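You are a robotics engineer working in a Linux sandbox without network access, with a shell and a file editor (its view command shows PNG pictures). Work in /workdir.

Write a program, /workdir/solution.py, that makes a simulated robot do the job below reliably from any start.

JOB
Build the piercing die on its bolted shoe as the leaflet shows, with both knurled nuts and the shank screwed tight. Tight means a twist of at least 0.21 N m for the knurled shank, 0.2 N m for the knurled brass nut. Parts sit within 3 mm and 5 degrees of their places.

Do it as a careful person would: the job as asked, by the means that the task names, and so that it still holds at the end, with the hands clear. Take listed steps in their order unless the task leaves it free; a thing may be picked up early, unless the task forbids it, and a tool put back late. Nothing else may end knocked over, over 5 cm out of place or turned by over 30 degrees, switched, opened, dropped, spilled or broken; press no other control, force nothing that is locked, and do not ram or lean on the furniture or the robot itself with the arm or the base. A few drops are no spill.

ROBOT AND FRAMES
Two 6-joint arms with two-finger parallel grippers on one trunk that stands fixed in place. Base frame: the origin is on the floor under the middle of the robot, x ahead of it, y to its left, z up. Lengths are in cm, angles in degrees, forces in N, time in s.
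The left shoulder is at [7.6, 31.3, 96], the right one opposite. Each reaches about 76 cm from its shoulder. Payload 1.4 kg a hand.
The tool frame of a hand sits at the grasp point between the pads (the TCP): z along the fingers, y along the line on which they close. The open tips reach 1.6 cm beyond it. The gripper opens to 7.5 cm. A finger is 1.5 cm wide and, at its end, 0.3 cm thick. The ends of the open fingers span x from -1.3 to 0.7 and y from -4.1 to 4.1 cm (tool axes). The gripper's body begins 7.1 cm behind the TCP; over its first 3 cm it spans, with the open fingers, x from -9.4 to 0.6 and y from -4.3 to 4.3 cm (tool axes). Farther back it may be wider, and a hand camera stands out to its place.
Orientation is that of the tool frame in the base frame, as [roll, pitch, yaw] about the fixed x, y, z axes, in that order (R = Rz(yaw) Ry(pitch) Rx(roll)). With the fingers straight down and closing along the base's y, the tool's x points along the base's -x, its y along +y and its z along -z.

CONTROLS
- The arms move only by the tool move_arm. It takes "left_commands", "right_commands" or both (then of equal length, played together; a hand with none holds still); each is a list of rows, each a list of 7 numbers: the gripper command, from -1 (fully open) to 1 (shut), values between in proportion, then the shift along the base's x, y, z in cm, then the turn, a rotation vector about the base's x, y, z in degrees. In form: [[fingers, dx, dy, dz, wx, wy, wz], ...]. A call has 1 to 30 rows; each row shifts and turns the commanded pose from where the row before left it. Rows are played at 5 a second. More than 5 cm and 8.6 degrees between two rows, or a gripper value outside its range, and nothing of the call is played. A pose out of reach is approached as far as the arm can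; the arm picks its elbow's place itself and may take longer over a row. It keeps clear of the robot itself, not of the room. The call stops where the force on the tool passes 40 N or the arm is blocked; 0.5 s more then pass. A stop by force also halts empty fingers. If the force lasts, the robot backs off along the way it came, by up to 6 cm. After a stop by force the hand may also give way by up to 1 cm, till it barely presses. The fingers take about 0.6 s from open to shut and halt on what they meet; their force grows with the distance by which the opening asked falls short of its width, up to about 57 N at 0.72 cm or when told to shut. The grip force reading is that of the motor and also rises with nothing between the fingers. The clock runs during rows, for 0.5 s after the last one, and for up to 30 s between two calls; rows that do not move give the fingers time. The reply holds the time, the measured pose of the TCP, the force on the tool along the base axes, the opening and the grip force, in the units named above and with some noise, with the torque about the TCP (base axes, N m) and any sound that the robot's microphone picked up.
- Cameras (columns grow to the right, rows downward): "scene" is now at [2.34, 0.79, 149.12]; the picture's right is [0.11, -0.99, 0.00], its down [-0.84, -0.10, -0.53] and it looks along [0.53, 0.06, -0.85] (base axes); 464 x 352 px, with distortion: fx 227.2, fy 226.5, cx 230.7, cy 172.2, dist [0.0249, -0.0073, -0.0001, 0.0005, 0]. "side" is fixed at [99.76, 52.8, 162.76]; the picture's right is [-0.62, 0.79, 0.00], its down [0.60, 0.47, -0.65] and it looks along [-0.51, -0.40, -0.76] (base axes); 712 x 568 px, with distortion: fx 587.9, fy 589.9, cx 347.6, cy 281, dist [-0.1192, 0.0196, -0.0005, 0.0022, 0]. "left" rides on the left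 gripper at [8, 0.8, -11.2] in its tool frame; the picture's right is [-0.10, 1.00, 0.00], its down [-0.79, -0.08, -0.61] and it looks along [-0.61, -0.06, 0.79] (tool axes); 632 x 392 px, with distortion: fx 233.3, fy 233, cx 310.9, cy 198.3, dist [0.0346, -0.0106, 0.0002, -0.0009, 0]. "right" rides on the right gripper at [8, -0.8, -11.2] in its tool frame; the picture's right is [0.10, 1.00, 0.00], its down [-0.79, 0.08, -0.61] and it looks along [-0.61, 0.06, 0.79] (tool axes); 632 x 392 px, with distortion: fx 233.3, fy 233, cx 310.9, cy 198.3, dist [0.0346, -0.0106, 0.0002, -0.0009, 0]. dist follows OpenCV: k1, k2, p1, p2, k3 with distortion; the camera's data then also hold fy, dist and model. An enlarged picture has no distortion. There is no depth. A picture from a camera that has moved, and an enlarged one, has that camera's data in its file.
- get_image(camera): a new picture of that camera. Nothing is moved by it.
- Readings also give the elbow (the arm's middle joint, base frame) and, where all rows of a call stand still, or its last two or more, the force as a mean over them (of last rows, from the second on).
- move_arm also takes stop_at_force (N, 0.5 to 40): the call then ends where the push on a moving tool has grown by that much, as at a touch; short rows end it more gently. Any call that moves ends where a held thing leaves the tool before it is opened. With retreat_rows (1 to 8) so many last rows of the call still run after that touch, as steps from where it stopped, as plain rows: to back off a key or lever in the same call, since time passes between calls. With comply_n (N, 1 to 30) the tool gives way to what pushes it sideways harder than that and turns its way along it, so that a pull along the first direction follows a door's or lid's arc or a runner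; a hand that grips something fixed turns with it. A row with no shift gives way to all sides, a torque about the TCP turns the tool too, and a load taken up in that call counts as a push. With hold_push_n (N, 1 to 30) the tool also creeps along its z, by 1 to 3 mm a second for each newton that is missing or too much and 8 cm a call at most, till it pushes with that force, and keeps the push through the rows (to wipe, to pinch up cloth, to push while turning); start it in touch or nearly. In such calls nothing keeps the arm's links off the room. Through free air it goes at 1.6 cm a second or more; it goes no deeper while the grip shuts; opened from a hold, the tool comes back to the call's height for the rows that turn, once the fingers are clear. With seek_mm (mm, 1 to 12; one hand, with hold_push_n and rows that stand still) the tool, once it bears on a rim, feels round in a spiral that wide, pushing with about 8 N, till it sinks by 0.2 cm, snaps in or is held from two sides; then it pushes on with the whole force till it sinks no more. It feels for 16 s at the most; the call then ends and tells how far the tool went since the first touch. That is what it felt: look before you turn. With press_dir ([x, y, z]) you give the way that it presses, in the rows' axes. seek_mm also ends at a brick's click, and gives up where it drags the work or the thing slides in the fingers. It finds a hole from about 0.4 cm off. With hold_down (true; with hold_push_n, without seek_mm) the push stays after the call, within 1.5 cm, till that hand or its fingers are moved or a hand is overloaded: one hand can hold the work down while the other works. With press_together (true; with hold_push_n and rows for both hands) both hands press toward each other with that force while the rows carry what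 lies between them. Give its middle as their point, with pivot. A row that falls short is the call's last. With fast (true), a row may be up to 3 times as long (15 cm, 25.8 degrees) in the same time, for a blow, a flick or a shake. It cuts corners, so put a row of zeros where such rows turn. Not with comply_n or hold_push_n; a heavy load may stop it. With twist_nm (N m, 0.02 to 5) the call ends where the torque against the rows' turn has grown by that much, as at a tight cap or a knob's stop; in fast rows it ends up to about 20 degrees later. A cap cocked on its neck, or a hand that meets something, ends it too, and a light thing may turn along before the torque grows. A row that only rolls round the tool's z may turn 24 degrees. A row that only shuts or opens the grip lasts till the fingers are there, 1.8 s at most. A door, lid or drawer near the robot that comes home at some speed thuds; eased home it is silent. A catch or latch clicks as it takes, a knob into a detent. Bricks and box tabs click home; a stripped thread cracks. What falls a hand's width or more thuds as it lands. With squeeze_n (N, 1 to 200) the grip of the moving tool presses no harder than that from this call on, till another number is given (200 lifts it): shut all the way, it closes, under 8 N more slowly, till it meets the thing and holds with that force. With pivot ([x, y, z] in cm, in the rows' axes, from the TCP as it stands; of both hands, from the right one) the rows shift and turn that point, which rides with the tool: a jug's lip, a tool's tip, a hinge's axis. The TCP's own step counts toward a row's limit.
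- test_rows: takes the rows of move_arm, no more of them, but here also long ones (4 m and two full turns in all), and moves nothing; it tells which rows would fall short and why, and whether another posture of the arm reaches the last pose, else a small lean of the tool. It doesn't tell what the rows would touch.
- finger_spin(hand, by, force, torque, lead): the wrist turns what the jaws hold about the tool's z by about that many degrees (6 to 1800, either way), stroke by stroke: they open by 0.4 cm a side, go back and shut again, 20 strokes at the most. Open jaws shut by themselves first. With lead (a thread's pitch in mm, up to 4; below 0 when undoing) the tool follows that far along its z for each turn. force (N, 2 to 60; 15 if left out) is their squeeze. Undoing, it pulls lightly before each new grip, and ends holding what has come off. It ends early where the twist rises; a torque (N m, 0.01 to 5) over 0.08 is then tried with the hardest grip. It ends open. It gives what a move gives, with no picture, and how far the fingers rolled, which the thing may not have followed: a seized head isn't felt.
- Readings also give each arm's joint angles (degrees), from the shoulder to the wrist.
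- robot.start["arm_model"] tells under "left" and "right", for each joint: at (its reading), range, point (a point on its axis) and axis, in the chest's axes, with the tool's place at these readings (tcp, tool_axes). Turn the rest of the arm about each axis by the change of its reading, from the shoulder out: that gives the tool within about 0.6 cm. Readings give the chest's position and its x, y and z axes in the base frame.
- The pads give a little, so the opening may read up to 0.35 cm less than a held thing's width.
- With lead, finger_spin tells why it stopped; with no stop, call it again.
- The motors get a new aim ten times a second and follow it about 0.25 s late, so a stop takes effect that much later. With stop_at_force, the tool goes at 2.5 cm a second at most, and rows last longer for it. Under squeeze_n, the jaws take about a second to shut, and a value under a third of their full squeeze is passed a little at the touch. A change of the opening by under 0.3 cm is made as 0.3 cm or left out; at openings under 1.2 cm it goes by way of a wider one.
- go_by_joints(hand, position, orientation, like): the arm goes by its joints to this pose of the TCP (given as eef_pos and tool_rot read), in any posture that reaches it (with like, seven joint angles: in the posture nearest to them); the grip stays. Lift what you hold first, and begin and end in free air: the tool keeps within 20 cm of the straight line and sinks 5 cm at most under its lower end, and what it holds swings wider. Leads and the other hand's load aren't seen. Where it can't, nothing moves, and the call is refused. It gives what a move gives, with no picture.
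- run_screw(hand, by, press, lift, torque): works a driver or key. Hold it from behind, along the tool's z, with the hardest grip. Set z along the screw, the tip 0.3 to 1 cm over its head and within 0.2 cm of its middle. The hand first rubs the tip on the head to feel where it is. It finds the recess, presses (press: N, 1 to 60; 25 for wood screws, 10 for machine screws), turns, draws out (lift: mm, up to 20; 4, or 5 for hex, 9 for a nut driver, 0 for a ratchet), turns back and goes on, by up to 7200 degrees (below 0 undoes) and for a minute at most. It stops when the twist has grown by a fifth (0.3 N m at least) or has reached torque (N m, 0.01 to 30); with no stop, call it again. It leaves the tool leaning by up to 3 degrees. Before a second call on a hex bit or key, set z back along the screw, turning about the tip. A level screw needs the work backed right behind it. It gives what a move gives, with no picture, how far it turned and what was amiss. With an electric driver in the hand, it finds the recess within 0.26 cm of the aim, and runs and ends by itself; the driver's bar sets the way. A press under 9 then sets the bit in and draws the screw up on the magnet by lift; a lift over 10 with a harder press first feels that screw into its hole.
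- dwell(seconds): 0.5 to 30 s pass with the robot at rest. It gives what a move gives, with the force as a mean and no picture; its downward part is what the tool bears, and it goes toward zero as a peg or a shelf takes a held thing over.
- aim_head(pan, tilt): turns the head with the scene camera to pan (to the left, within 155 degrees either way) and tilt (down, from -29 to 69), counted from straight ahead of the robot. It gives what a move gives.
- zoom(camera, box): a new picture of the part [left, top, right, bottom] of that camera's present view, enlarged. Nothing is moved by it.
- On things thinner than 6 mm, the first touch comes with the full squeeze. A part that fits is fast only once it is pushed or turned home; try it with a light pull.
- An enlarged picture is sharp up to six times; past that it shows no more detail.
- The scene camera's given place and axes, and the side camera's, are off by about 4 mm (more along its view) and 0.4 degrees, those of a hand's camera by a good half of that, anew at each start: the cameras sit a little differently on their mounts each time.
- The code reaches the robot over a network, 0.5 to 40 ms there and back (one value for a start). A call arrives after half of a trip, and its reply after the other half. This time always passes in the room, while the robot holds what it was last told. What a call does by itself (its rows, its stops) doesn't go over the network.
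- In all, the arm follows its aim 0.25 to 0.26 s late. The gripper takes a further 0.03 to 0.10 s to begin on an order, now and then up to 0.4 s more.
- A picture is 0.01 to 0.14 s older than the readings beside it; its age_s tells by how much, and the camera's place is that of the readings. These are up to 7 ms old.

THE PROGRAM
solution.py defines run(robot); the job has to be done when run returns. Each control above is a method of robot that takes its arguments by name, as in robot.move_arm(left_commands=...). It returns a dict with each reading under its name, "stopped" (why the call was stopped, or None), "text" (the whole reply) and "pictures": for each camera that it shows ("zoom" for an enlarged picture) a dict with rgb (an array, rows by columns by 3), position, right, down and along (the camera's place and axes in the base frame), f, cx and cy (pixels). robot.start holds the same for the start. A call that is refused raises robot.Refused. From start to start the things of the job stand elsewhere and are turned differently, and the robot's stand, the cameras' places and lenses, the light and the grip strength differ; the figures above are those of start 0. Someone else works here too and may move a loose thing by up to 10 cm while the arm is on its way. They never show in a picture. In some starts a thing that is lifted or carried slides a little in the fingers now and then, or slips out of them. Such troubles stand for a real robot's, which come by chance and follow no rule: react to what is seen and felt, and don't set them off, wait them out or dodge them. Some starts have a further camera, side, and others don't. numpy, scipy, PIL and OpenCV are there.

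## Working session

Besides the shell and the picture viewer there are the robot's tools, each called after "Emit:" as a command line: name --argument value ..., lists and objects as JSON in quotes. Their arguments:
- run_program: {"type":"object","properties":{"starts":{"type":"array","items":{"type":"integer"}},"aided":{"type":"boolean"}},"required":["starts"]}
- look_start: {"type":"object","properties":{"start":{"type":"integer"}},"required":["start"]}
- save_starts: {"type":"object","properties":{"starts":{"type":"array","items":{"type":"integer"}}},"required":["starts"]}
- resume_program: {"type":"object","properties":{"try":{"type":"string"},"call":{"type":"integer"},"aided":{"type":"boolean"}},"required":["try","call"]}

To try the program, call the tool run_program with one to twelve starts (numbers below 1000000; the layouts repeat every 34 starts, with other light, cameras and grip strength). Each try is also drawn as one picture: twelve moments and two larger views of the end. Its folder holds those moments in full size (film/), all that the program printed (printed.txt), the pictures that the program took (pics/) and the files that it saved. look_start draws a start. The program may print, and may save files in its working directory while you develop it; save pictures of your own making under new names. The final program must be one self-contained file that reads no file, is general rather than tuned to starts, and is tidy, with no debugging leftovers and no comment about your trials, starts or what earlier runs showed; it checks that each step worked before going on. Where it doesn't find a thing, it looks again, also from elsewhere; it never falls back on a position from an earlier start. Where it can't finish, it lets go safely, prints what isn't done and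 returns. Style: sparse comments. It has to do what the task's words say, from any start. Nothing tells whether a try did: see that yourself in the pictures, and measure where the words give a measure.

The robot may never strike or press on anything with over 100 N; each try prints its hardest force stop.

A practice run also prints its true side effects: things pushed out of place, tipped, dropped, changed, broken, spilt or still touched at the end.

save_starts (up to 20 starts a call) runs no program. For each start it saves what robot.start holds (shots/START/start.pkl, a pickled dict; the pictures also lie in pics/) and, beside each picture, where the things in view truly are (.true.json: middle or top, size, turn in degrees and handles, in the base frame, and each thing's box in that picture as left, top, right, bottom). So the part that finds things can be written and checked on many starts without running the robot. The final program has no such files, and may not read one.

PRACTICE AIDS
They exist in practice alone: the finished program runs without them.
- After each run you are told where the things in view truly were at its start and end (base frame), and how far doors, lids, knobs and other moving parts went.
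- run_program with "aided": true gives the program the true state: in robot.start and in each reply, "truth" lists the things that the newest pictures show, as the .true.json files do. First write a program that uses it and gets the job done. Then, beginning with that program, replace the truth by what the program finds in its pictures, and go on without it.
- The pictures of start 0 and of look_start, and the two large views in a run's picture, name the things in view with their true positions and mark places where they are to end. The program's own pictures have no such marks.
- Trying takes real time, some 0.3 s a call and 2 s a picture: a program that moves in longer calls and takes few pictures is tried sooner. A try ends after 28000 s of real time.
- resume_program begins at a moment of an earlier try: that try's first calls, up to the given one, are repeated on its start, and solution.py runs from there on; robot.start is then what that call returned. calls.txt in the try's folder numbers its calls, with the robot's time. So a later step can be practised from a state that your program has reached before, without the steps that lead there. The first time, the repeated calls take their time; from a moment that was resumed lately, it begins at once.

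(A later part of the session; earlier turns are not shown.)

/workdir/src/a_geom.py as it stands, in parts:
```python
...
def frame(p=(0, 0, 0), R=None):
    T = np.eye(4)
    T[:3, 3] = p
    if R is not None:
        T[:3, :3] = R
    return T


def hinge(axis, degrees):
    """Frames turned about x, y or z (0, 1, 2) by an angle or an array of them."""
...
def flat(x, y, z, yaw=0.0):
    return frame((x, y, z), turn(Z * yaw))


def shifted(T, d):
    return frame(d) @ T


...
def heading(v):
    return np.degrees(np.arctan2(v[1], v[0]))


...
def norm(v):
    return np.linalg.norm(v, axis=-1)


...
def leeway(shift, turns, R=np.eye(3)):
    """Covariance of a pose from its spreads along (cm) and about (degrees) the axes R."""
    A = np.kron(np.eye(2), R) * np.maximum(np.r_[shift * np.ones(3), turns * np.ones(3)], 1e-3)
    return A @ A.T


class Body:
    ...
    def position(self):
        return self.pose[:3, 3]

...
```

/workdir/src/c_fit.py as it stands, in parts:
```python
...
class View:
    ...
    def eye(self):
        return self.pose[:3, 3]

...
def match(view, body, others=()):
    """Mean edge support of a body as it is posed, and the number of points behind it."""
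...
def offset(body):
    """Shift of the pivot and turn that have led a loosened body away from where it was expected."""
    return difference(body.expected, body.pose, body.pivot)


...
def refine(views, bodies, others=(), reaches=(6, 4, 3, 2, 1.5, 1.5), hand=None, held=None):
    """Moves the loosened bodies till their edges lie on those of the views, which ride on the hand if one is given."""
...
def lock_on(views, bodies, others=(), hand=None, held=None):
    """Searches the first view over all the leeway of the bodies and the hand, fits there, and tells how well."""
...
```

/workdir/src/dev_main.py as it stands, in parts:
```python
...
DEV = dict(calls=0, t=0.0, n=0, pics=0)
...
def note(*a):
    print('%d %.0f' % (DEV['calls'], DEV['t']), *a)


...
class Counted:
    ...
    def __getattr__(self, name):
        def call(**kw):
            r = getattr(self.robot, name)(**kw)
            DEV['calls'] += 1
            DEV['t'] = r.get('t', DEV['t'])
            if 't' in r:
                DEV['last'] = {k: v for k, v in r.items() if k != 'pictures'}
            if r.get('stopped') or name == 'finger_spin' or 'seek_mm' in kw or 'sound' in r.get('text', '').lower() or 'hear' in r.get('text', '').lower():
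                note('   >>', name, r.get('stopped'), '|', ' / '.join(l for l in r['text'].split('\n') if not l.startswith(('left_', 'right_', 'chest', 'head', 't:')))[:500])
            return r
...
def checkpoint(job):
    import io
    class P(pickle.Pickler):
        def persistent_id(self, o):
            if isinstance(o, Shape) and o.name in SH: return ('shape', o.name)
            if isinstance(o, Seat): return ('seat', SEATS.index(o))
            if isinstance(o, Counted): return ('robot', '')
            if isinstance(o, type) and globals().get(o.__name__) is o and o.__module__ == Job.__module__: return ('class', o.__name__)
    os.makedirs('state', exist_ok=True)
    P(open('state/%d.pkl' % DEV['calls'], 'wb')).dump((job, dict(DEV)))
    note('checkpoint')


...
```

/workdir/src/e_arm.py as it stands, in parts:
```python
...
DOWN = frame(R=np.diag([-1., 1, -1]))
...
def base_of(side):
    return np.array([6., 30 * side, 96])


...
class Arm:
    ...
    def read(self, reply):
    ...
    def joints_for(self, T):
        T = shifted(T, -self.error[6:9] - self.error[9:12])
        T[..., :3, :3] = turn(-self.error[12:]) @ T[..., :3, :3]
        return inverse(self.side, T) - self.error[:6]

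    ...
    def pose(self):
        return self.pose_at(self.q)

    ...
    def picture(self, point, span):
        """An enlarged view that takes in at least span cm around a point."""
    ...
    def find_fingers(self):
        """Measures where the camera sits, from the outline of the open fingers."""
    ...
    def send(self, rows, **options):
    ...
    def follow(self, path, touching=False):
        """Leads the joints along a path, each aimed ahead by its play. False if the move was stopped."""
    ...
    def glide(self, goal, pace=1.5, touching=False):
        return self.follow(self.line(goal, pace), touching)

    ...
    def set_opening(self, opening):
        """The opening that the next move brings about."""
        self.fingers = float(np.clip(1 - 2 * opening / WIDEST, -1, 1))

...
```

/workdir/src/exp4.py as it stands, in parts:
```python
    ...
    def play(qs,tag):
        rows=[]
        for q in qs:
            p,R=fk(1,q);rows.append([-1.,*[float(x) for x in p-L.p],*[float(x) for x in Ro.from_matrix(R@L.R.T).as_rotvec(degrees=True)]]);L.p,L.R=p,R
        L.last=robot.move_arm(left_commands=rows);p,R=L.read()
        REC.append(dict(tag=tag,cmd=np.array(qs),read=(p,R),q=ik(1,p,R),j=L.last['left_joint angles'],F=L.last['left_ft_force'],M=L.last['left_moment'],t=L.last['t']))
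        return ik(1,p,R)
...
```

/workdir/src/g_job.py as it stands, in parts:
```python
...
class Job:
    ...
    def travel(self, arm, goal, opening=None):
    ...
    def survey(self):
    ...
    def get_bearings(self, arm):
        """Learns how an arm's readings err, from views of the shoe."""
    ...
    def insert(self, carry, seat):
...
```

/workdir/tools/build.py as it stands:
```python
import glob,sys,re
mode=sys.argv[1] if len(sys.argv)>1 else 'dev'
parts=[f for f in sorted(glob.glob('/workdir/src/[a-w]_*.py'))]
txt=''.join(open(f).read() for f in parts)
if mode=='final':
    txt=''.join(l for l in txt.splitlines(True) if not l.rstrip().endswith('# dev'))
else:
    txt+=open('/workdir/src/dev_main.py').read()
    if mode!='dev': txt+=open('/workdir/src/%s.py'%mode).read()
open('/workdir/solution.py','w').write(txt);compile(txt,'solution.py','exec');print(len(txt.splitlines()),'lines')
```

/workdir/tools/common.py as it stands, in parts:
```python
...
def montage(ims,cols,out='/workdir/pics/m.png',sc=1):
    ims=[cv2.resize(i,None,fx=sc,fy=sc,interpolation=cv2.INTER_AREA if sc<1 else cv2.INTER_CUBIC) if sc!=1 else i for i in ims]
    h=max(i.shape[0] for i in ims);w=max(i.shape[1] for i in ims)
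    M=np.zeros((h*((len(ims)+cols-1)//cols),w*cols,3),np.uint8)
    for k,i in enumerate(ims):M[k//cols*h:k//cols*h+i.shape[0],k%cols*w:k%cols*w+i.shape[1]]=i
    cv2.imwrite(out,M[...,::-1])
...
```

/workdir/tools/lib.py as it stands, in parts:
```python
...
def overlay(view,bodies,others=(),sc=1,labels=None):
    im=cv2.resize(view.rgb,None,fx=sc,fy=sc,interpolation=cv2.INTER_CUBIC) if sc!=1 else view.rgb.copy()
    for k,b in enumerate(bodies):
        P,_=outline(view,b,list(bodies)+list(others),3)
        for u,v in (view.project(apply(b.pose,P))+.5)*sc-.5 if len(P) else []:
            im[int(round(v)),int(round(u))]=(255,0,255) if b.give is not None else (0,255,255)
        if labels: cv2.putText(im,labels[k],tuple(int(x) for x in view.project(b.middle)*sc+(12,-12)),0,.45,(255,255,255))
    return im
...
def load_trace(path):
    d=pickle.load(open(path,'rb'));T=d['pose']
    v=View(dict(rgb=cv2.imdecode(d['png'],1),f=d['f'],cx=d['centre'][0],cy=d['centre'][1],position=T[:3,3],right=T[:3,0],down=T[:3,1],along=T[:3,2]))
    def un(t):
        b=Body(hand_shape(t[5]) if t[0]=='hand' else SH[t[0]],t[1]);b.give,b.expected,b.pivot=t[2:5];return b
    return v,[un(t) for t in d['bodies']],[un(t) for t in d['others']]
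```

Emit:
run_program --starts '[0,2,6,7]'

```text
start 0: the program ran to its end; ended at 88 s after 84 calls; force stops 0; side effects: wj die block is still touched; picture: runs/009_start0/film.png
truly, at the start (base frame, cm): black die block middle [39.6, 14.4, 74.8], turned 116.0 degrees; yellow stripper plate middle [46.1, 53.4, 74.4], turned 68.0 degrees; short locating pin middle [39.2, 54.9, 75.0], turned -16.0 degrees; red punch holder middle [35.1, -9.7, 76.2], turned -91.0 degrees; black backing disc middle [63.9, -10.0, 74.4], turned 139.0 degrees; guide pillar middle [59.7, 52.3, 80.0], turned -73.0 degrees; steel die button middle [40.7, 2.4, 74.8], turned -55.0 degrees; green spacer middle [40.8, 28.4, 74.5], turned -131.0 degrees; blue die spring middle [52.2, -43.9, 76.6], turned -131.0 degrees; brass guide bush middle [63.4, -1.7, 75.2], turned 12.0 degrees; piercing punch middle [62.6, 43.2, 77.2], turned -73.0 degrees; guide pillar middle [61.2, 47.5, 80.0], turned -73.0 degrees; steel die button middle [49.8, 25.3, 74.8], turned 125.0 degrees; green spacer middle [45.4, 44.3, 74.5], turned 164.0 degrees; blue die spring middle [53.2, -17.2, 76.6], turned -121.0 degrees; brass guide bush middle [47.4, -32.6, 75.2], turned 93.0 degrees
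truly, at the end (base frame, cm): black die block middle [50.2, 10.2, 82.2], turned 90.0 degrees; yellow stripper plate middle [46.1, 53.4, 74.4], turned 68.0 degrees; short locating pin middle [39.2, 54.9, 75.0], turned -16.0 degrees; red punch holder middle [35.1, -9.7, 76.2], turned -91.0 degrees; black backing disc middle [63.9, -10.0, 74.4], turned 139.0 degrees; guide pillar middle [59.7, 52.3, 80.0], turned -73.0 degrees; steel die button middle [40.7, 2.4, 74.8], turned -55.0 degrees; green spacer middle [40.8, 28.4, 74.5], turned -131.0 degrees; blue die spring middle [52.2, -43.9, 76.6], turned -131.0 degrees; brass guide bush middle [63.4, -1.7, 75.2], turned 12.0 degrees; piercing punch middle [62.6, 43.2, 77.2], turned -73.0 degrees; guide pillar middle [61.2, 47.5, 80.0], turned -73.0 degrees; steel die button middle [49.8, 25.3, 74.8], turned 125.0 degrees; green spacer middle [45.4, 44.3, 74.5], turned 164.0 degrees; blue die spring middle [53.2, -17.2, 76.6], turned -121.0 degrees; brass guide bush middle [47.4, -32.6, 75.2], turned 93.0 degrees

start 2: the program ran to its end; ended at 63 s after 49 calls; force stops 0; side effects: wj die block is still touched; picture: runs/009_start2/film.png
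truly, at the start (base frame, cm): black die block middle [42.4, 44.4, 74.8], turned -84.0 degrees; yellow stripper plate middle [36.7, 24.9, 74.4], turned -117.0 degrees; short locating pin middle [34.6, 24.2, 75.8], turned 15.0 degrees; red punch holder middle [35.1, -9.6, 76.2], turned -73.0 degrees; black backing disc middle [26.8, -41.4, 74.4], turned -7.0 degrees; guide pillar middle [53.9, 36.9, 80.0], turned -86.0 degrees; steel die button middle [24.7, 1.2, 74.8], turned 108.0 degrees; green spacer middle [49.6, 44.9, 74.5], turned 100.0 degrees; blue die spring middle [46.2, -16.6, 76.6], turned 109.0 degrees; brass guide bush middle [55.6, -50.2, 75.2], turned 29.0 degrees; piercing punch middle [54.5, 27.4, 77.2], turned -86.0 degrees; guide pillar middle [54.2, 31.9, 80.0], turned -86.0 degrees; steel die button middle [45.6, 18.7, 74.8], turned -39.0 degrees; green spacer middle [61.2, 39.0, 74.5], turned 97.0 degrees; blue die spring middle [50.0, -42.5, 76.6], turned 93.0 degrees; brass guide bush middle [51.9, -15.2, 75.2], turned 85.0 degrees
truly, at the end (base frame, cm): black die block middle [44.5, 0.0, 82.2], turned -90.0 degrees; yellow stripper plate middle [36.7, 24.9, 74.4], turned -117.0 degrees; short locating pin middle [34.6, 24.2, 75.8], turned 15.0 degrees; red punch holder middle [35.1, -9.6, 76.2], turned -73.0 degrees; black backing disc middle [26.8, -41.4, 74.4], turned -7.0 degrees; guide pillar middle [53.9, 36.9, 80.0], turned -86.0 degrees; steel die button middle [24.7, 1.2, 74.8], turned 108.0 degrees; green spacer middle [49.6, 44.9, 74.5], turned 100.0 degrees; blue die spring middle [46.2, -16.6, 76.6], turned 109.0 degrees; brass guide bush middle [55.6, -50.2, 75.2], turned 29.0 degrees; piercing punch middle [54.5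, 27.4, 77.2], turned -86.0 degrees; guide pillar middle [54.2, 31.9, 80.0], turned -86.0 degrees; steel die button middle [45.6, 18.7, 74.8], turned -39.0 degrees; green spacer middle [61.2, 39.0, 74.5], turned 97.0 degrees; blue die spring middle [50.0, -42.5, 76.6], turned 93.0 degrees; brass guide bush middle [51.9, -15.2, 75.2], turned 85.0 degrees

start 6: the program ran to its end; ended at 66 s after 54 calls; force stops 0; side effects: wj die block is still touched; picture: runs/009_start6/film.png
truly, at the start (base frame, cm): black die block middle [46.1, 43.7, 74.8], turned 12.0 degrees; yellow stripper plate middle [36.2, 9.3, 74.4], turned -122.0 degrees; short locating pin middle [39.4, 35.9, 75.0], turned 125.0 degrees; red punch holder middle [30.6, -37.1, 76.2], turned 75.0 degrees; black backing disc middle [40.1, -56.1, 74.4], turned 16.0 degrees; guide pillar middle [52.9, 34.6, 80.0], turned -103.0 degrees; steel die button middle [49.5, 11.9, 74.8], turned -145.0 degrees; green spacer middle [32.9, 31.8, 74.5], turned 176.0 degrees; blue die spring middle [51.9, -42.5, 76.6], turned -123.0 degrees; brass guide bush middle [56.7, -28.2, 75.2], turned 31.0 degrees; piercing punch middle [50.7, 25.3, 77.2], turned -103.0 degrees; guide pillar middle [51.7, 29.7, 80.0], turned -103.0 degrees; steel die button middle [53.3, 6.0, 74.8], turned 83.0 degrees; green spacer middle [38.2, 29.2, 74.5], turned 29.0 degrees; blue die spring middle [34.6, -13.4, 76.6], turned -47.0 degrees; brass guide bush middle [41.5, -31.7, 75.2], turned -165.0 degrees
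truly, at the end (base frame, cm): black die block middle [44.9, -4.7, 82.2], turned -90.0 degrees; yellow stripper plate middle [36.2, 9.3, 74.4], turned -122.0 degrees; short locating pin middle [39.4, 35.9, 75.0], turned 125.0 degrees; red punch holder middle [30.6, -37.1, 76.2], turned 75.0 degrees; black backing disc middle [40.1, -56.1, 74.4], turned 16.0 degrees; guide pillar middle [52.9, 34.6, 80.0], turned -103.0 degrees; steel die button middle [49.5, 11.9, 74.8], turned -145.0 degrees; green spacer middle [32.9, 31.8, 74.5], turned 176.0 degrees; blue die spring middle [51.9, -42.5, 76.6], turned -123.0 degrees; brass guide bush middle [56.7, -28.2, 75.2], turned 31.0 degrees; piercing punch middle [50.7, 25.3, 77.2], turned -103.0 degrees; guide pillar middle [51.7, 29.7, 80.0], turned -103.0 degrees; steel die button middle [53.3, 6.0, 74.8], turned 83.0 degrees; green spacer middle [38.2, 29.2, 74.5], turned 29.0 degrees; blue die spring middle [34.6, -13.4, 76.6], turned -47.0 degrees; brass guide bush middle [41.5, -31.7, 75.2], turned -165.0 degrees

start 7: the program ran to its end; ended at 226 s after 232 calls; force stops 0; side effects: none; picture: runs/009_start7/film.png
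truly, at the start (base frame, cm): black die block middle [34.9, -4.5, 74.8], turned -91.0 degrees; yellow stripper plate middle [33.4, 51.4, 74.4], turned 139.0 degrees; short locating pin middle [45.4, 19.1, 75.0], turned -113.0 degrees; red punch holder middle [29.6, -25.1, 76.2], turned -90.0 degrees; black backing disc middle [48.6, -29.4, 74.4], turned -174.0 degrees; guide pillar middle [50.3, 39.9, 80.0], turned -88.0 degrees; steel die button middle [35.5, 8.5, 74.8], turned -169.0 degrees; green spacer middle [25.0, 3.5, 74.5], turned -132.0 degrees; blue die spring middle [37.3, -17.3, 76.6], turned 12.0 degrees; brass guide bush middle [47.5, -22.1, 75.2], turned 75.0 degrees; piercing punch middle [50.6, 30.4, 77.2], turned -88.0 degrees; guide pillar middle [50.5, 34.9, 80.0], turned -88.0 degrees; steel die button middle [29.1, 25.3, 74.8], turned -128.0 degrees; green spacer middle [36.2, 36.0, 74.5], turned -158.0 degrees; blue die spring middle [59.2, -24.0, 76.6], turned 135.0 degrees; brass guide bush middle [55.3, -0.9, 75.2], turned 5.0 degrees
truly, at the end (base frame, cm): black die block middle [44.9, 5.0, 77.2], turned -90.0 degrees; yellow stripper plate middle [45.1, 4.9, 79.4], turned -90.0 degrees; short locating pin middle [45.0, 5.0, 77.9], turned -30.0 degrees; red punch holder middle [29.6, -25.1, 76.2], turned -90.0 degrees; black backing disc middle [48.6, -29.4, 74.4], turned -174.0 degrees; guide pillar middle [50.3, 39.9, 80.0], turned -88.0 degrees; steel die button middle [45.0, 3.4, 77.2], turned -156.0 degrees; green spacer middle [44.9, 9.0, 78.5], turned 179.0 degrees; blue die spring middle [37.3, -17.3, 76.6], turned 12.0 degrees; brass guide bush middle [47.5, -22.1, 75.2], turned 75.0 degrees; piercing punch middle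 [50.6, 30.4, 77.2], turned -88.0 degrees; guide pillar middle [50.5, 34.9, 80.0], turned -88.0 degrees; steel die button middle [45.0, 6.6, 77.2], turned 128.0 degrees; green spacer middle [45.0, 1.0, 78.5], turned 130.0 degrees; blue die spring middle [59.2, -24.0, 76.6], turned 135.0 degrees; brass guide bush middle [55.3, -0.9, 75.2], turned 5.0 degrees
```

```bash
cd /workdir; grep -v "found\|checkp\|mount" runs/009_start7/log.txt | cut -c1-150 | head -75; echo; grep -A32 BLOCK runs/009_start2/log.txt | cut -c1-150 | head -22
```

```text
25 20 bearings left 0.90 [ 0.11  0.94  0.01  0.    0.31 -0.69] [1.42 1.61 1.33 1.95 2.38 2.16]
27 22 bearings left 0.83 [-0.14  0.09 -0.11  0.18  0.13 -0.42] [0.33 0.32 0.31 0.53 0.53 0.42]
29 25 bearings left 0.86 [ 0.14  0.06  0.03  0.02 -0.27 -0.21] [0.3  0.3  0.31 0.48 0.47 0.41]
32 36 bearings right 0.89 [-0.41  1.19  0.14 -0.46 -2.8  -2.07] [1.5  1.65 1.47 1.94 2.39 2.16]
34 38 bearings right 0.86 [-0.06  0.1   0.02 -0.21 -0.38  0.11] [0.33 0.33 0.31 0.47 0.51 0.43]
36 41 bearings right 0.88 [ 0.04  0.06 -0.13 -0.08 -0.2  -0.08] [0.34 0.32 0.32 0.45 0.51 0.42]
36 41 BLOCK 0 left cost 0.3 tilt 0 [34.78 -3.6  74.  ] final
39 52   look block 1.07 body [ 0.16 -0.19  0.   -0.01 -0.01  0.02] hand [-0.13  0.13 -0.25  0.14  0.13 -0.01]
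41 53   look block 1.09 body [-0.   -0.    0.   -0.02 -0.    0.1 ] hand [ 0.07  0.   -0.01  0.06  0.02 -0.01]
45 57   before grip [-0.04  0.05 -0.17  0.03 -0.02  0.07] [-3.9  5.4  0.5]
46 58   gripped 4.59 59.6 [ 0.01  0.   -0.15  0.03 -0.02  0.17] [1.2 0.1 1.1]
49 62   seat look 0.98 0.75 held [ 0.01 -0.08  0.01  0.04 -0.05 -0.15] hand [-0.15  0.08  0.07  0.05  0.03 -0.07]
51 63   seat look 0.97 0.75 held [ 0.   -0.    0.   -0.01 -0.02 -0.02] hand [-0.02 -0.01 -0.04 -0.06 -0.04 -0.01]
51 63   over mouth [-0.15 -0.    0.24  0.    0.44 -0.27]
53 64   steered [-0.   -0.03  0.18 -0.09  0.14 -0.26] [-2.9  3.2 -7.9]
54 66   lowered [ 0.13 -0.05  0.7  -0.19 -0.16  0.24] [ 7.7 -5.5  1.3] 
55 66   seat look 0.99 0.86 held [-0.    0.    0.    0.08  0.02 -0.01] hand [-0.08 -0.03  0.05 -0.05  0.07 -0.11]
55 66   probed [ 0.05 -0.08  0.05 -0.16 -0.07  0.12]
57 67   seat look 0.97 0.73 held [ 0.   -0.   -0.   -0.01 -0.   -0.  ] hand [ 0.13 -0.01 -0.01 -0.03 -0.05  0.  ]
57 67   over mouth [-0.05  0.01  0.63  0.29  0.38 -0.28]
61 70   steered [-0.14  0.1  -0.05  1.08  0.99  0.13] [-6.6  5.1 -7.4]
62 71   lowered [ 0.02 -0.06  0.07 -0.11  0.07  0.03] [ 8.5 -6.3 -5.6] 
63 71   seat look 1.00 0.92 held [-0.   -0.    0.    0.    0.04 -0.02] hand [-0.13  0.03 -0.03 -0.04  0.04 -0.06]
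63 71   probed [-0.11 -0.03 -0.66 -0.14  0.15 -0.05]
64 73   lowered [-0.16  0.07  0.06  0.06  0.15 -0.14] [ 0.3  0.7 -2.6] 
67 75   check block 1.02 [-0.05  0.01  0.05  0.19 -0.02 -0.05] hand [ 0.06  0.04 -0.09  0.04  0.3   0.09]
67 75 BUTTON -1.6 left cost 0.5 tilt 0 [35.44  9.38 74.  ] final
69 81   look button 0.71 body [-0.1  -0.09 -0.   -0.    0.01  0.  ] hand [ 0.05  0.03  0.08  0.01 -0.06  0.  ]
71 82   look button 0.88 body [-0.01 -0.01 -0.   -0.01 -0.01  0.  ] hand [ 0.13  0.14  0.02  0.06  0.01 -0.  ]
76 87   before grip [-0.1   0.   -0.09 -0.31  0.42 -0.25] [-4.1  2.4  1.2]
77 88   gripped 1.44 60.3 [-0.06  0.01 -0.07 -0.49  0.52 -0.15] [-2.   0.5  2.2]
81 91   seat look 0.90 0.91 held [ 0.04  0.19 -0.01 -0.15 -0.02 -0.  ] hand [-0.11 -0.07  0.05  0.2   0.22 -0.3 ]
84 92   seat look 0.92 0.88 held [-0.03 -0.09  0.1   0.03  0.09 -0.  ] hand [ 0.12  0.16 -0.03 -0.08  0.03  0.23]
84 92   over mouth [0.07 0.01 0.45 0.01 0.17 0.2 ]
88 96   steered [ 0.01 -0.    0.06  0.38  0.36  1.39] [-2.1  1.2  1.5]
89 97   lowered [-0.04  0.04  0.06 -0.07  0.29  0.3 ] [ 1.1 -0.3  2.3] 
91 97   seat look 0.86 0.87 held [ 0.02  0.04 -0.06 -0.29  0.11  0.  ] hand [-0.04 -0.07  0.01  0.04 -0.09 -0.05]
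91 97   probed [-0.06 -0.03 -0.69 -0.32  0.31  0.25]
94 99   check button 0.81 [-0.02  0.01  0.1   0.22 -0.21 -0.  ] hand [ 0.03 -0.01 -0.11 -0.03 -0.03 -0.02]
94 99 BUTTON 1.6 left cost 0.5 tilt 0 [29.07 26.29 74.  ] final
96 103   look button 0.80 body [-0.16  0.1  -0.    0.03  0.03 -0.  ] hand [ 0.09 -0.02  0.07 -0.17 -0.14 -0.  ]
98 104   look button 0.93 body [-0.   -0.01  0.    0.08  0.01 -0.  ] hand [ 0.02  0.12 -0.02 -0.24 -0.03 -0.  ]
99 105   before grip [ 0.   -0.07  0.05 -0.42 -0.03  0.1 ] [0.5 0.  2.7]
100 106   gripped 1.44 59.9 [-0.08 -0.06 -0.01 -0.33  0.17  0.1 ] [-0.5  0.6  3.7]
104 112   seat look 0.93 0.89 held [ 0.02  0.06  0.04  0.06 -0.74  0.  ] hand [-0.07  0.09 -0.02 -0.04  0.52  0.1 ]
107 114   seat look 0.84 0.87 held [-0.01 -0.04 -0.07 -0.21  0.07 -0.  ] hand [ 0.07  0.09  0.01  0.09 -0.16  0.09]
107 114   over mouth [-0.05  0.13  0.32 -0.18  0.27  0.21]
111 117   steered [ 0.08 -0.11  0.25 -0.55  0.18 -2.59] [-2.4  2.5 -1. ]
112 118   lowered [ 0.16 -0.22  0.73 -0.71 -0.42 -0.39] [0.9 0.9 5.1] 
114 118   seat look 0.86 0.88 held [ 0.01  0.02  0.01 -0.09  0.07 -0.  ] hand [-0.03 -0.06 -0.01 -0.07  0.11 -0.05]
114 118   probed [ 0.14 -0.26  0.03 -0.87 -0.24 -0.44]
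117 119   seat look 0.86 0.88 held [-0.02 -0.01  0.01 -0.02  0.04 -0.  ] hand [ 0.1  -0.03 -0.03 -0.04 -0.12 -0.04]
117 119   over mouth [ 0.04 -0.17  0.04  0.17  0.49 -0.18]
121 122   steered [-0.03 -0.03  0.11  0.42  0.21  1.81] [ 2.8 -2.3 -2.4]
122 124   lowered [ 0.13 -0.01  0.44 -0.17 -0.67  0.51] [ 9.4 -6.9 -2. ] 
124 124   seat look 0.83 0.87 held [ 0.07  0.01  0.02 -0.37  0.13 -0.  ] hand [-0.18  0.01 -0.02  0.1   0.11 -0.08]
124 124   probed [ 0.02  0.01 -0.25 -0.44 -0.42  0.43]
127 125   seat look 0.89 0.87 held [-0.06 -0.01 -0.    0.49 -0.02  0.  ] hand [ 0.13 -0.02 -0.02 -0.05 -0.08  0.01]
127 125   over mouth [ 0.02  0.04  0.15  0.59  0.03 -0.16]
131 128   steered [-0.01  0.05  0.17  0.79 -0.03 -0.06] [-3.6  4.1  1.1]
132 130   lowered [ 0.09  0.07  0.12  0.12 -0.14 -0.05] [-3.8  2.1  1.9] 
134 130   seat look 0.86 0.86 held [ 0.02  0.02 -0.03 -0.08 -0.02 -0.  ] hand [-0.13 -0.11  0.06  0.02 -0.01 -0.09]
134 130   probed [-0.03 -0.01 -0.56  0.06 -0.17 -0.14]
137 132   check button 0.80 [-0.02 -0.01  0.14 -0.09 -0.16  0.  ] hand [-0.1   0.09 -0.25  0.13  0.09 -0.02]
137 132 PIN 0 left cost 1.8 tilt 10 [45.48 19.99 74.  ] final
139 134   look pin 0.85 body [-0.15  0.01 -0.   -0.01  0.01 -0.  ] hand [ 0.04  0.    0.13  0.04 -0.03 -0.  ]
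141 136   look pin 0.92 body [-0.   -0.02 -0.    0.01  0.01 -0.  ] hand [ 0.01  0.12  0.   -0.01 -0.02  0.  ]
143 138   before grip [-0.05  0.01 -0.08 -0.08 -0.13  0.37] [ 6.8 -1.1 -4.4]
144 138   gripped 1.05 59.6 [ 0.04  0.02  0.02 -0.15 -0.34  0.61] [4.2 0.1 0.1]
148 144   seat look 0.93 0.92 held [ 0.11 -0.02  0.01 -0.01 -0.41 -0.  ] hand [ 0.05  0.14  0.   -0.11  0.18  0.01]
151 146   seat look 0.88 0.92 held [ 0.    0.02  0.01 -0.08 -0.14 -0.  ] hand [-0.   -0.01 -0.03  0.11 -0.09 -0.03]
151 146   over mouth [-0.12  0.09  0.18  0.21  0.11  0.11]
153 148   steered [ 0.02 -0.    0.08  0.24 -0.09  2.91] [-0.8 -0.4 -2.3]
154 149   lowered [ 0.19  0.1   0.21  0.22 -0.19  0.61] [-2.   1.2  2.2] 
156 149   seat look 0.84 0.93 held [-0.02  0.01  0.    0.04  0.21  0.  ] hand [-0.08 -0.14  0.04  0.1  -0.15 -0.13]

36 41 BLOCK 0 left cost 0.2 tilt 5 [43.61 44.93 74.  ] final
39 52   look block 1.02 body [-0.41 -0.11 -0.    0.08  0.01 -0.65] hand [ 0.64  0.1   0.03 -0.7  -0.12 -0.02]
41 53   look block 1.01 body [-0.    0.    0.01  0.08  0.   -0.11] hand [ 0.03 -0.03 -0.1  -0.26  0.07  0.01]
43 55   before grip [-0.04  0.02 -0.09  0.45  0.04 -0.16] [-0.4  1.1  2.2]
44 56   gripped 4.58 50.9 [-0.1  -0.01 -0.14  0.65  0.26  0.01] [1.2 0.6 2.2]
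47 62   seat look 0.69 0.73 held [-0.    0.14 -0.29 -0.45 -0.05  0.2 ] hand [-0.01 -0.12  0.19  0.01 -0.02 -0.08]
49 63   seat look 0.91 0.07 held [ 0.01 -0.12 -0.19 -0.95 -0.08 -0.32] hand [ 0.01  0.   -0.   -0.    0.01  0.03]
49 63 TROUBLE the assembly was not recognised
Traceback (most recent call last):
  File "solution.py", line 1723, in run
    job.fit(seat)
    ~~~~~~~^^^^^^
  File "solution.py", line 1621, in fit
    return self.insert(carry, seat)
           ~~~~~~~~~~~^^^^^^^^^^^^^
  File "solution.py", line 1583, in insert
    self.enter(arm, seat, carry.end)
    ~~~~~~~~~~^^^^^^^^^^^^^^^^^^^^^^
  File "solution.py", line 1569, in enter
    self.look_at_seat(arm, seat)
    ~~~~~~~~~~~~~~~~~^^^^^^^^^^^
  File "solution.py", line 1469, in look_at_seat
```

```bash
cd /workdir; cat > tools/tr.py <<'E'
import sys;sys.path.insert(0,'/workdir/tools')
from common import *
run=sys.argv[1];fs=[f for a in sys.argv[2:] for f in sorted(glob.glob('/workdir/runs/%s/tr/%04d_*.jpg'%((a.split(':')[0],int(a.split(':')[1])) if ':' in a else (run,int(a)))))]
print([f.split('/')[-1] for f in fs]);montage([cv2.imread(f)[...,::-1] for f in fs],2,sc=float(os.environ.get('SC',1)))
E
grep -h -B3 TROUBLE runs/009_start0/log.txt runs/009_start6/log.txt | cut -c1-140| tail -9; python3 tools/tr.py 009_start2 47 49 009_start6:54 009_start0:84
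```

```text
83 88   lowered [ 0.24 -0.21  0.84 -0.3  -0.77 -0.16] [ 8.4 -5.4 -2. ] 
84 88   seat look 1.04 0.70 held [-0.    0.   -0.    0.01  0.    0.  ] hand [-0.04 -0.01 -0.04  0.04  0.03  0.06]
84 88   probed [ 0.2  -0.22  0.09 -0.24 -0.74 -0.1 ]
84 88 TROUBLE the block did not go in
--
52 64   steered [ 0.32  0.02  0.61 -0.85 -0.56  0.15] [11.4 -8.9  5. ]
53 66   lowered [ 0.3   0.05  1.23 -0.64 -0.75  0.2 ] [-2.5  4.3  3.8] 
54 66   seat look 1.05 0.02 held [-0.    0.    0.    0.04  0.01 -0.01] hand [ 0.01  0.01 -0.   -0.01 -0.    0.01]
54 66 TROUBLE the assembly was not recognised
['0047_seat.jpg', '0049_seat.jpg', '0054_seat.jpg', '0084_seat.jpg']
```

View /workdir/pics/m.png

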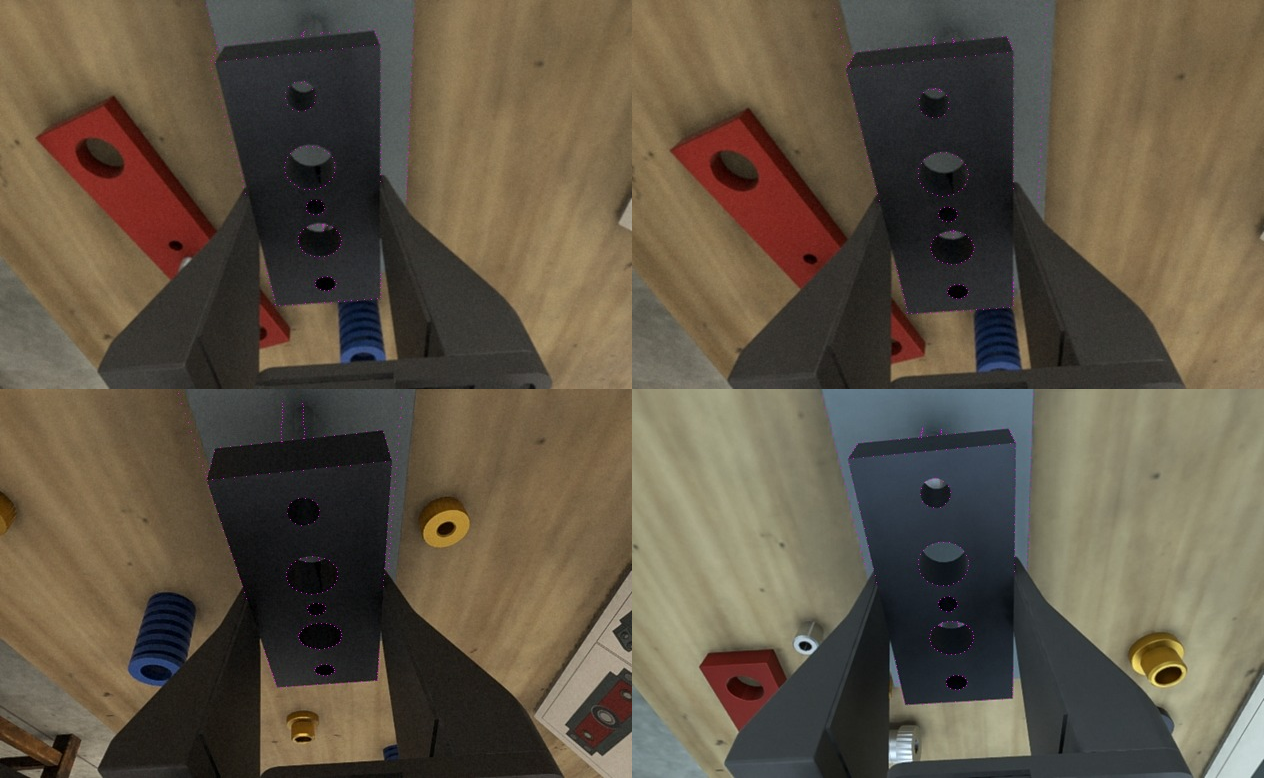

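```bash
cd /workdir; cat > /tmp/a.py <<'E'
exec(open('/workdir/tools/lib.py').read())
ims=[]
for f in ('009_start2/tr/0049_seat','009_start6/tr/0054_seat'):
    v,B,O=load_trace('/workdir/runs/%s.pkl'%f)
    print(v.faint,v.f,[match(v,b,B+O) for b in B],v.centre)
    im=overlay(v,B[1:],B[:1]+O,sc=2)[:330,300:960];ims+=[np.clip(im*1.6,0,255).astype(np.uint8),cv2.resize(np.dstack([np.clip(norm(v.edges)*200,0,255).astype(np.uint8)]*3),None,fx=2,fy=2)[:330,300:960]]
montage(ims,2)
E
python3 /tmp/a.py; grep -A12 BLOCK runs/009_start6/log.txt | cut -c1-140
```

```text
0.015288462 411.4 [(0.9191570266290997, 410), (0.06980519361447991, 106)] [319.6 247.4]
0.01739586 388.8 [(1.0588200226626805, 418), (0.027397081704873403, 126)] [312.6 242.8]
36 41 BLOCK 0 left cost 1.0 tilt 15 [46.29 44.34 74.  ] final
39 50   look block 1.05 body [ 0.14  0.03 -0.    0.02  0.02 -0.1 ] hand [-0.12 -0.02  0.16 -0.17 -0.14  0.01]
41 50   look block 1.03 body [-0.   -0.   -0.    0.03  0.02 -0.  ] hand [ 0.07 -0.    0.02 -0.19 -0.07 -0.01]
42 52   before grip [ 0.08 -0.07 -0.05 -0.12  0.03 -0.14] [0.  0.6 2.5]
43 53   gripped 4.6 50.1 [ 0.04 -0.02 -0.12  0.04  0.18 -0.19] [1.6 0.4 2.1]
46 60   seat look 1.05 0.63 held [ 0.   -0.    0.02 -0.09 -0.13  0.1 ] hand [ 0.79 -0.14  0.46 -0.05 -0.21 -0.07]
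48 61   seat look 1.05 0.42 held [-0.   -0.    0.   -0.46  0.06  0.  ] hand [-0.17  0.03  0.04 -0.13  0.06 -0.15]
48 61   over mouth [ 0.43  0.07  0.84 -0.83 -0.95  0.26]
52 64   steered [ 0.32  0.02  0.61 -0.85 -0.56  0.15] [11.4 -8.9  5. ]
53 66   lowered [ 0.3   0.05  1.23 -0.64 -0.75  0.2 ] [-2.5  4.3  3.8] 
54 66   seat look 1.05 0.02 held [-0.    0.    0.    0.04  0.01 -0.01] hand [ 0.01  0.01 -0.   -0.01 -0.    0.01]
54 66 TROUBLE the assembly was not recognised
Traceback (most recent call last):
```

View /workdir/pics/m.png

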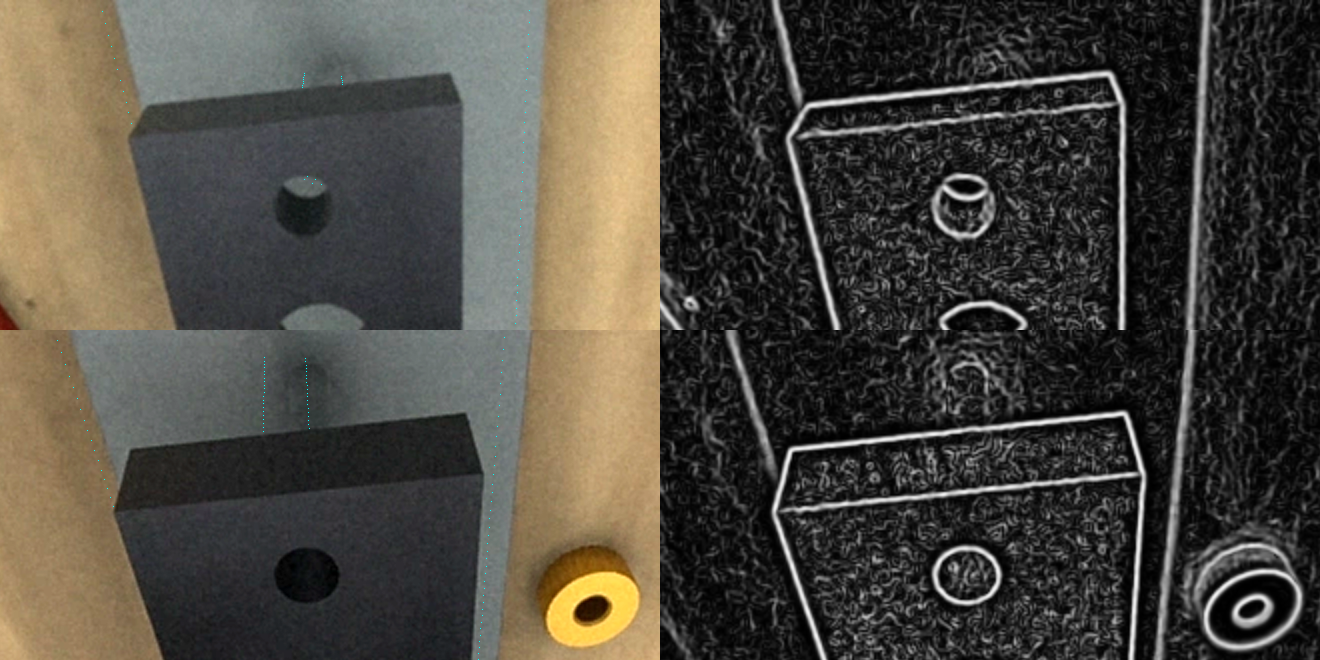

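```bash
cd /workdir; python3 - <<'E'
s=open('src/dev_main.py').read()
s=s.replace('''            r = getattr(self.robot, name)(**kw)
''','''            t0 = time.time()
            r = getattr(self.robot, name)(**kw)
            DEV.setdefault('real', {}).setdefault(name, []).append(time.time() - t0)
''')
s=s.replace('''    note('checkpoint')''','''    note('checkpoint', {k: (len(v), round(sum(v))) for k, v in DEV.get('real', {}).items()}, 'cpu %.0f' % time.process_time())''')
open('src/dev_main.py','w').write(s)
E
cat > src/x_exp.py <<'E'


def run(robot):
    robot = Counted(robot)
    try:
        job = Job(robot)
        for arm in job.arms: arm.find_fingers()
        job.survey()
        mode = int(os.getcwd().split('start')[-1])
        arm = job.arms[0 if job.shoe.position[1] > -3 else 1]
        job.get_bearings(arm)
        REC = []
        def look(tag, path=None):
            hand = arm.hand(); hand.give = hand.give + leeway(.25, .8)
            view = arm.picture(job.shoe.middle, 20)
            s = lock_on([view], [job.shoe], [hand], hand); refine([view], [job.shoe], [hand], (2, 1.5, 1.5), hand)
            REC.append(dict(tag=tag, q=arm.q.copy(), way=arm.way.copy(), true=hand.pose, spread=hand.spread, s=s, force=arm.force, path=path, play=arm.play.copy(), side=arm.side, aim=arm.aim.copy()))
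            pickle.dump(REC, open('rec.pkl', 'wb'))
            note(tag, '%.2f' % s, offset(hand), arm.force)
        T = flat(*job.shoe.position[:2], 84, heading(job.shoe.position - base_of(arm.side)) + 10) @ hinge(1, -10) @ DOWN @ frame((1.5, 0, 0))
        q0 = arm.joints_for(T)
        job.travel(arm, q0, 7.5)
        look('start')
        for j in range(6):
            for d in (1, -1, 1):
                goal = arm.q + np.eye(6)[j] * d * (1.2 if j < 3 else 2)
                arm.follow([goal]); look('j%d %d' % (j, d), [goal])
            for k in range(3):
                goal = arm.q - np.eye(6)[j] * (.25 if j < 3 else .5)
                arm.follow([goal]); look('j%d small' % j, [goal])
        arm.set_opening(0)
        T = job.shoe.pose @ flat(0, 0, 2.39 + 1.6 + .5, heading(job.shoe.position - base_of(arm.side)) - heading(job.shoe.pose[:3, 0])) @ hinge(1, -10) @ DOWN
        arm.glide(shifted(T, 5 * Z)); arm.glide(T)
        look('hover')
        for k in range(6):
            arm.aim0 = arm.aim.copy()
            rows = [[1., 0, 0, -.35, 0, 0, 0]]
            arm.send(rows); look('press%d' % k)
        checkpoint(job)
    except Exception:
        traceback.print_exc(file=sys.stdout)
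E
python3 tools/build.py x_exp
```

```text
1751 lines
```

Emit:
run_program --starts '[2,6,7]'

```text
start 2: the program ran to its end; ended at 67 s after 118 calls; force stops 0; side effects: none; picture: runs/010_start2/film.png
truly, at the start (base frame, cm): black die block middle [42.4, 44.4, 74.8], turned -84.0 degrees; yellow stripper plate middle [36.7, 24.9, 74.4], turned -117.0 degrees; short locating pin middle [34.6, 24.2, 75.8], turned 15.0 degrees; red punch holder middle [35.1, -9.6, 76.2], turned -73.0 degrees; black backing disc middle [26.8, -41.4, 74.4], turned -7.0 degrees; guide pillar middle [53.9, 36.9, 80.0], turned -86.0 degrees; steel die button middle [24.7, 1.2, 74.8], turned 108.0 degrees; green spacer middle [49.6, 44.9, 74.5], turned 100.0 degrees; blue die spring middle [46.2, -16.6, 76.6], turned 109.0 degrees; brass guide bush middle [55.6, -50.2, 75.2], turned 29.0 degrees; piercing punch middle [54.5, 27.4, 77.2], turned -86.0 degrees; guide pillar middle [54.2, 31.9, 80.0], turned -86.0 degrees; steel die button middle [45.6, 18.7, 74.8], turned -39.0 degrees; green spacer middle [61.2, 39.0, 74.5], turned 97.0 degrees; blue die spring middle [50.0, -42.5, 76.6], turned 93.0 degrees; brass guide bush middle [51.9, -15.2, 75.2], turned 85.0 degrees
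truly, at the end (base frame, cm): black die block middle [42.4, 44.4, 74.8], turned -84.0 degrees; yellow stripper plate middle [36.7, 24.9, 74.4], turned -117.0 degrees; short locating pin middle [34.6, 24.2, 75.8], turned 15.0 degrees; red punch holder middle [35.1, -9.6, 76.2], turned -73.0 degrees; black backing disc middle [26.8, -41.4, 74.4], turned -7.0 degrees; guide pillar middle [53.9, 36.9, 80.0], turned -86.0 degrees; steel die button middle [24.7, 1.2, 74.8], turned 108.0 degrees; green spacer middle [49.6, 44.9, 74.5], turned 100.0 degrees; blue die spring middle [46.2, -16.6, 76.6], turned 109.0 degrees; brass guide bush middle [55.6, -50.2, 75.2], turned 29.0 degrees; piercing punch middle [54.5, 27.4, 77.2], turned -86.0 degrees; guide pillar middle [54.2, 31.9, 80.0], turned -86.0 degrees; steel die button middle [45.6, 18.7, 74.8], turned -39.0 degrees; green spacer middle [61.2, 39.0, 74.5], turned 97.0 degrees; blue die spring middle [50.0, -42.5, 76.6], turned 93.0 degrees; brass guide bush middle [51.9, -15.2, 75.2], turned 85.0 degrees

start 6: the program ran to its end; ended at 66 s after 118 calls; force stops 0; side effects: none; picture: runs/010_start6/film.png
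truly, at the start (base frame, cm): black die block middle [46.1, 43.7, 74.8], turned 12.0 degrees; yellow stripper plate middle [36.2, 9.3, 74.4], turned -122.0 degrees; short locating pin middle [39.4, 35.9, 75.0], turned 125.0 degrees; red punch holder middle [30.6, -37.1, 76.2], turned 75.0 degrees; black backing disc middle [40.1, -56.1, 74.4], turned 16.0 degrees; guide pillar middle [52.9, 34.6, 80.0], turned -103.0 degrees; steel die button middle [49.5, 11.9, 74.8], turned -145.0 degrees; green spacer middle [32.9, 31.8, 74.5], turned 176.0 degrees; blue die spring middle [51.9, -42.5, 76.6], turned -123.0 degrees; brass guide bush middle [56.7, -28.2, 75.2], turned 31.0 degrees; piercing punch middle [50.7, 25.3, 77.2], turned -103.0 degrees; guide pillar middle [51.7, 29.7, 80.0], turned -103.0 degrees; steel die button middle [53.3, 6.0, 74.8], turned 83.0 degrees; green spacer middle [38.2, 29.2, 74.5], turned 29.0 degrees; blue die spring middle [34.6, -13.4, 76.6], turned -47.0 degrees; brass guide bush middle [41.5, -31.7, 75.2], turned -165.0 degrees
truly, at the end (base frame, cm): black die block middle [46.1, 43.7, 74.8], turned 12.0 degrees; yellow stripper plate middle [36.2, 9.3, 74.4], turned -122.0 degrees; short locating pin middle [39.4, 35.9, 75.0], turned 125.0 degrees; red punch holder middle [30.6, -37.1, 76.2], turned 75.0 degrees; black backing disc middle [40.1, -56.1, 74.4], turned 16.0 degrees; guide pillar middle [52.9, 34.6, 80.0], turned -103.0 degrees; steel die button middle [49.5, 11.9, 74.8], turned -145.0 degrees; green spacer middle [32.9, 31.8, 74.5], turned 176.0 degrees; blue die spring middle [51.9, -42.5, 76.6], turned -123.0 degrees; brass guide bush middle [56.7, -28.2, 75.2], turned 31.0 degrees; piercing punch middle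 [50.7, 25.3, 77.2], turned -103.0 degrees; guide pillar middle [51.7, 29.7, 80.0], turned -103.0 degrees; steel die button middle [53.3, 6.0, 74.8], turned 83.0 degrees; green spacer middle [38.2, 29.2, 74.5], turned 29.0 degrees; blue die spring middle [34.6, -13.4, 76.6], turned -47.0 degrees; brass guide bush middle [41.5, -31.7, 75.2], turned -165.0 degrees

start 7: the program ran to its end; ended at 66 s after 118 calls; force stops 0; side effects: wj die shoe is still touched; picture: runs/010_start7/film.png
truly, at the start (base frame, cm): black die block middle [34.9, -4.5, 74.8], turned -91.0 degrees; yellow stripper plate middle [33.4, 51.4, 74.4], turned 139.0 degrees; short locating pin middle [45.4, 19.1, 75.0], turned -113.0 degrees; red punch holder middle [29.6, -25.1, 76.2], turned -90.0 degrees; black backing disc middle [48.6, -29.4, 74.4], turned -174.0 degrees; guide pillar middle [50.3, 39.9, 80.0], turned -88.0 degrees; steel die button middle [35.5, 8.5, 74.8], turned -169.0 degrees; green spacer middle [25.0, 3.5, 74.5], turned -132.0 degrees; blue die spring middle [37.3, -17.3, 76.6], turned 12.0 degrees; brass guide bush middle [47.5, -22.1, 75.2], turned 75.0 degrees; piercing punch middle [50.6, 30.4, 77.2], turned -88.0 degrees; guide pillar middle [50.5, 34.9, 80.0], turned -88.0 degrees; steel die button middle [29.1, 25.3, 74.8], turned -128.0 degrees; green spacer middle [36.2, 36.0, 74.5], turned -158.0 degrees; blue die spring middle [59.2, -24.0, 76.6], turned 135.0 degrees; brass guide bush middle [55.3, -0.9, 75.2], turned 5.0 degrees
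truly, at the end (base frame, cm): black die block middle [34.9, -4.5, 74.8], turned -91.0 degrees; yellow stripper plate middle [33.4, 51.4, 74.4], turned 139.0 degrees; short locating pin middle [45.4, 19.1, 75.0], turned -113.0 degrees; red punch holder middle [29.6, -25.1, 76.2], turned -90.0 degrees; black backing disc middle [48.6, -29.4, 74.4], turned -174.0 degrees; guide pillar middle [50.3, 39.9, 80.0], turned -88.0 degrees; steel die button middle [35.5, 8.5, 74.8], turned -169.0 degrees; green spacer middle [25.0, 3.5, 74.5], turned -132.0 degrees; blue die spring middle [37.3, -17.3, 76.6], turned 12.0 degrees; brass guide bush middle [47.5, -22.1, 75.2], turned 75.0 degrees; piercing punch middle [50.6, 30.4, 77.2], turned -88.0 degrees; guide pillar middle [50.5, 34.9, 80.0], turned -88.0 degrees; steel die button middle [29.1, 25.3, 74.8], turned -128.0 degrees; green spacer middle [36.2, 36.0, 74.5], turned -158.0 degrees; blue die spring middle [59.2, -24.0, 76.6], turned 135.0 degrees; brass guide bush middle [55.3, -0.9, 75.2], turned 5.0 degrees
```

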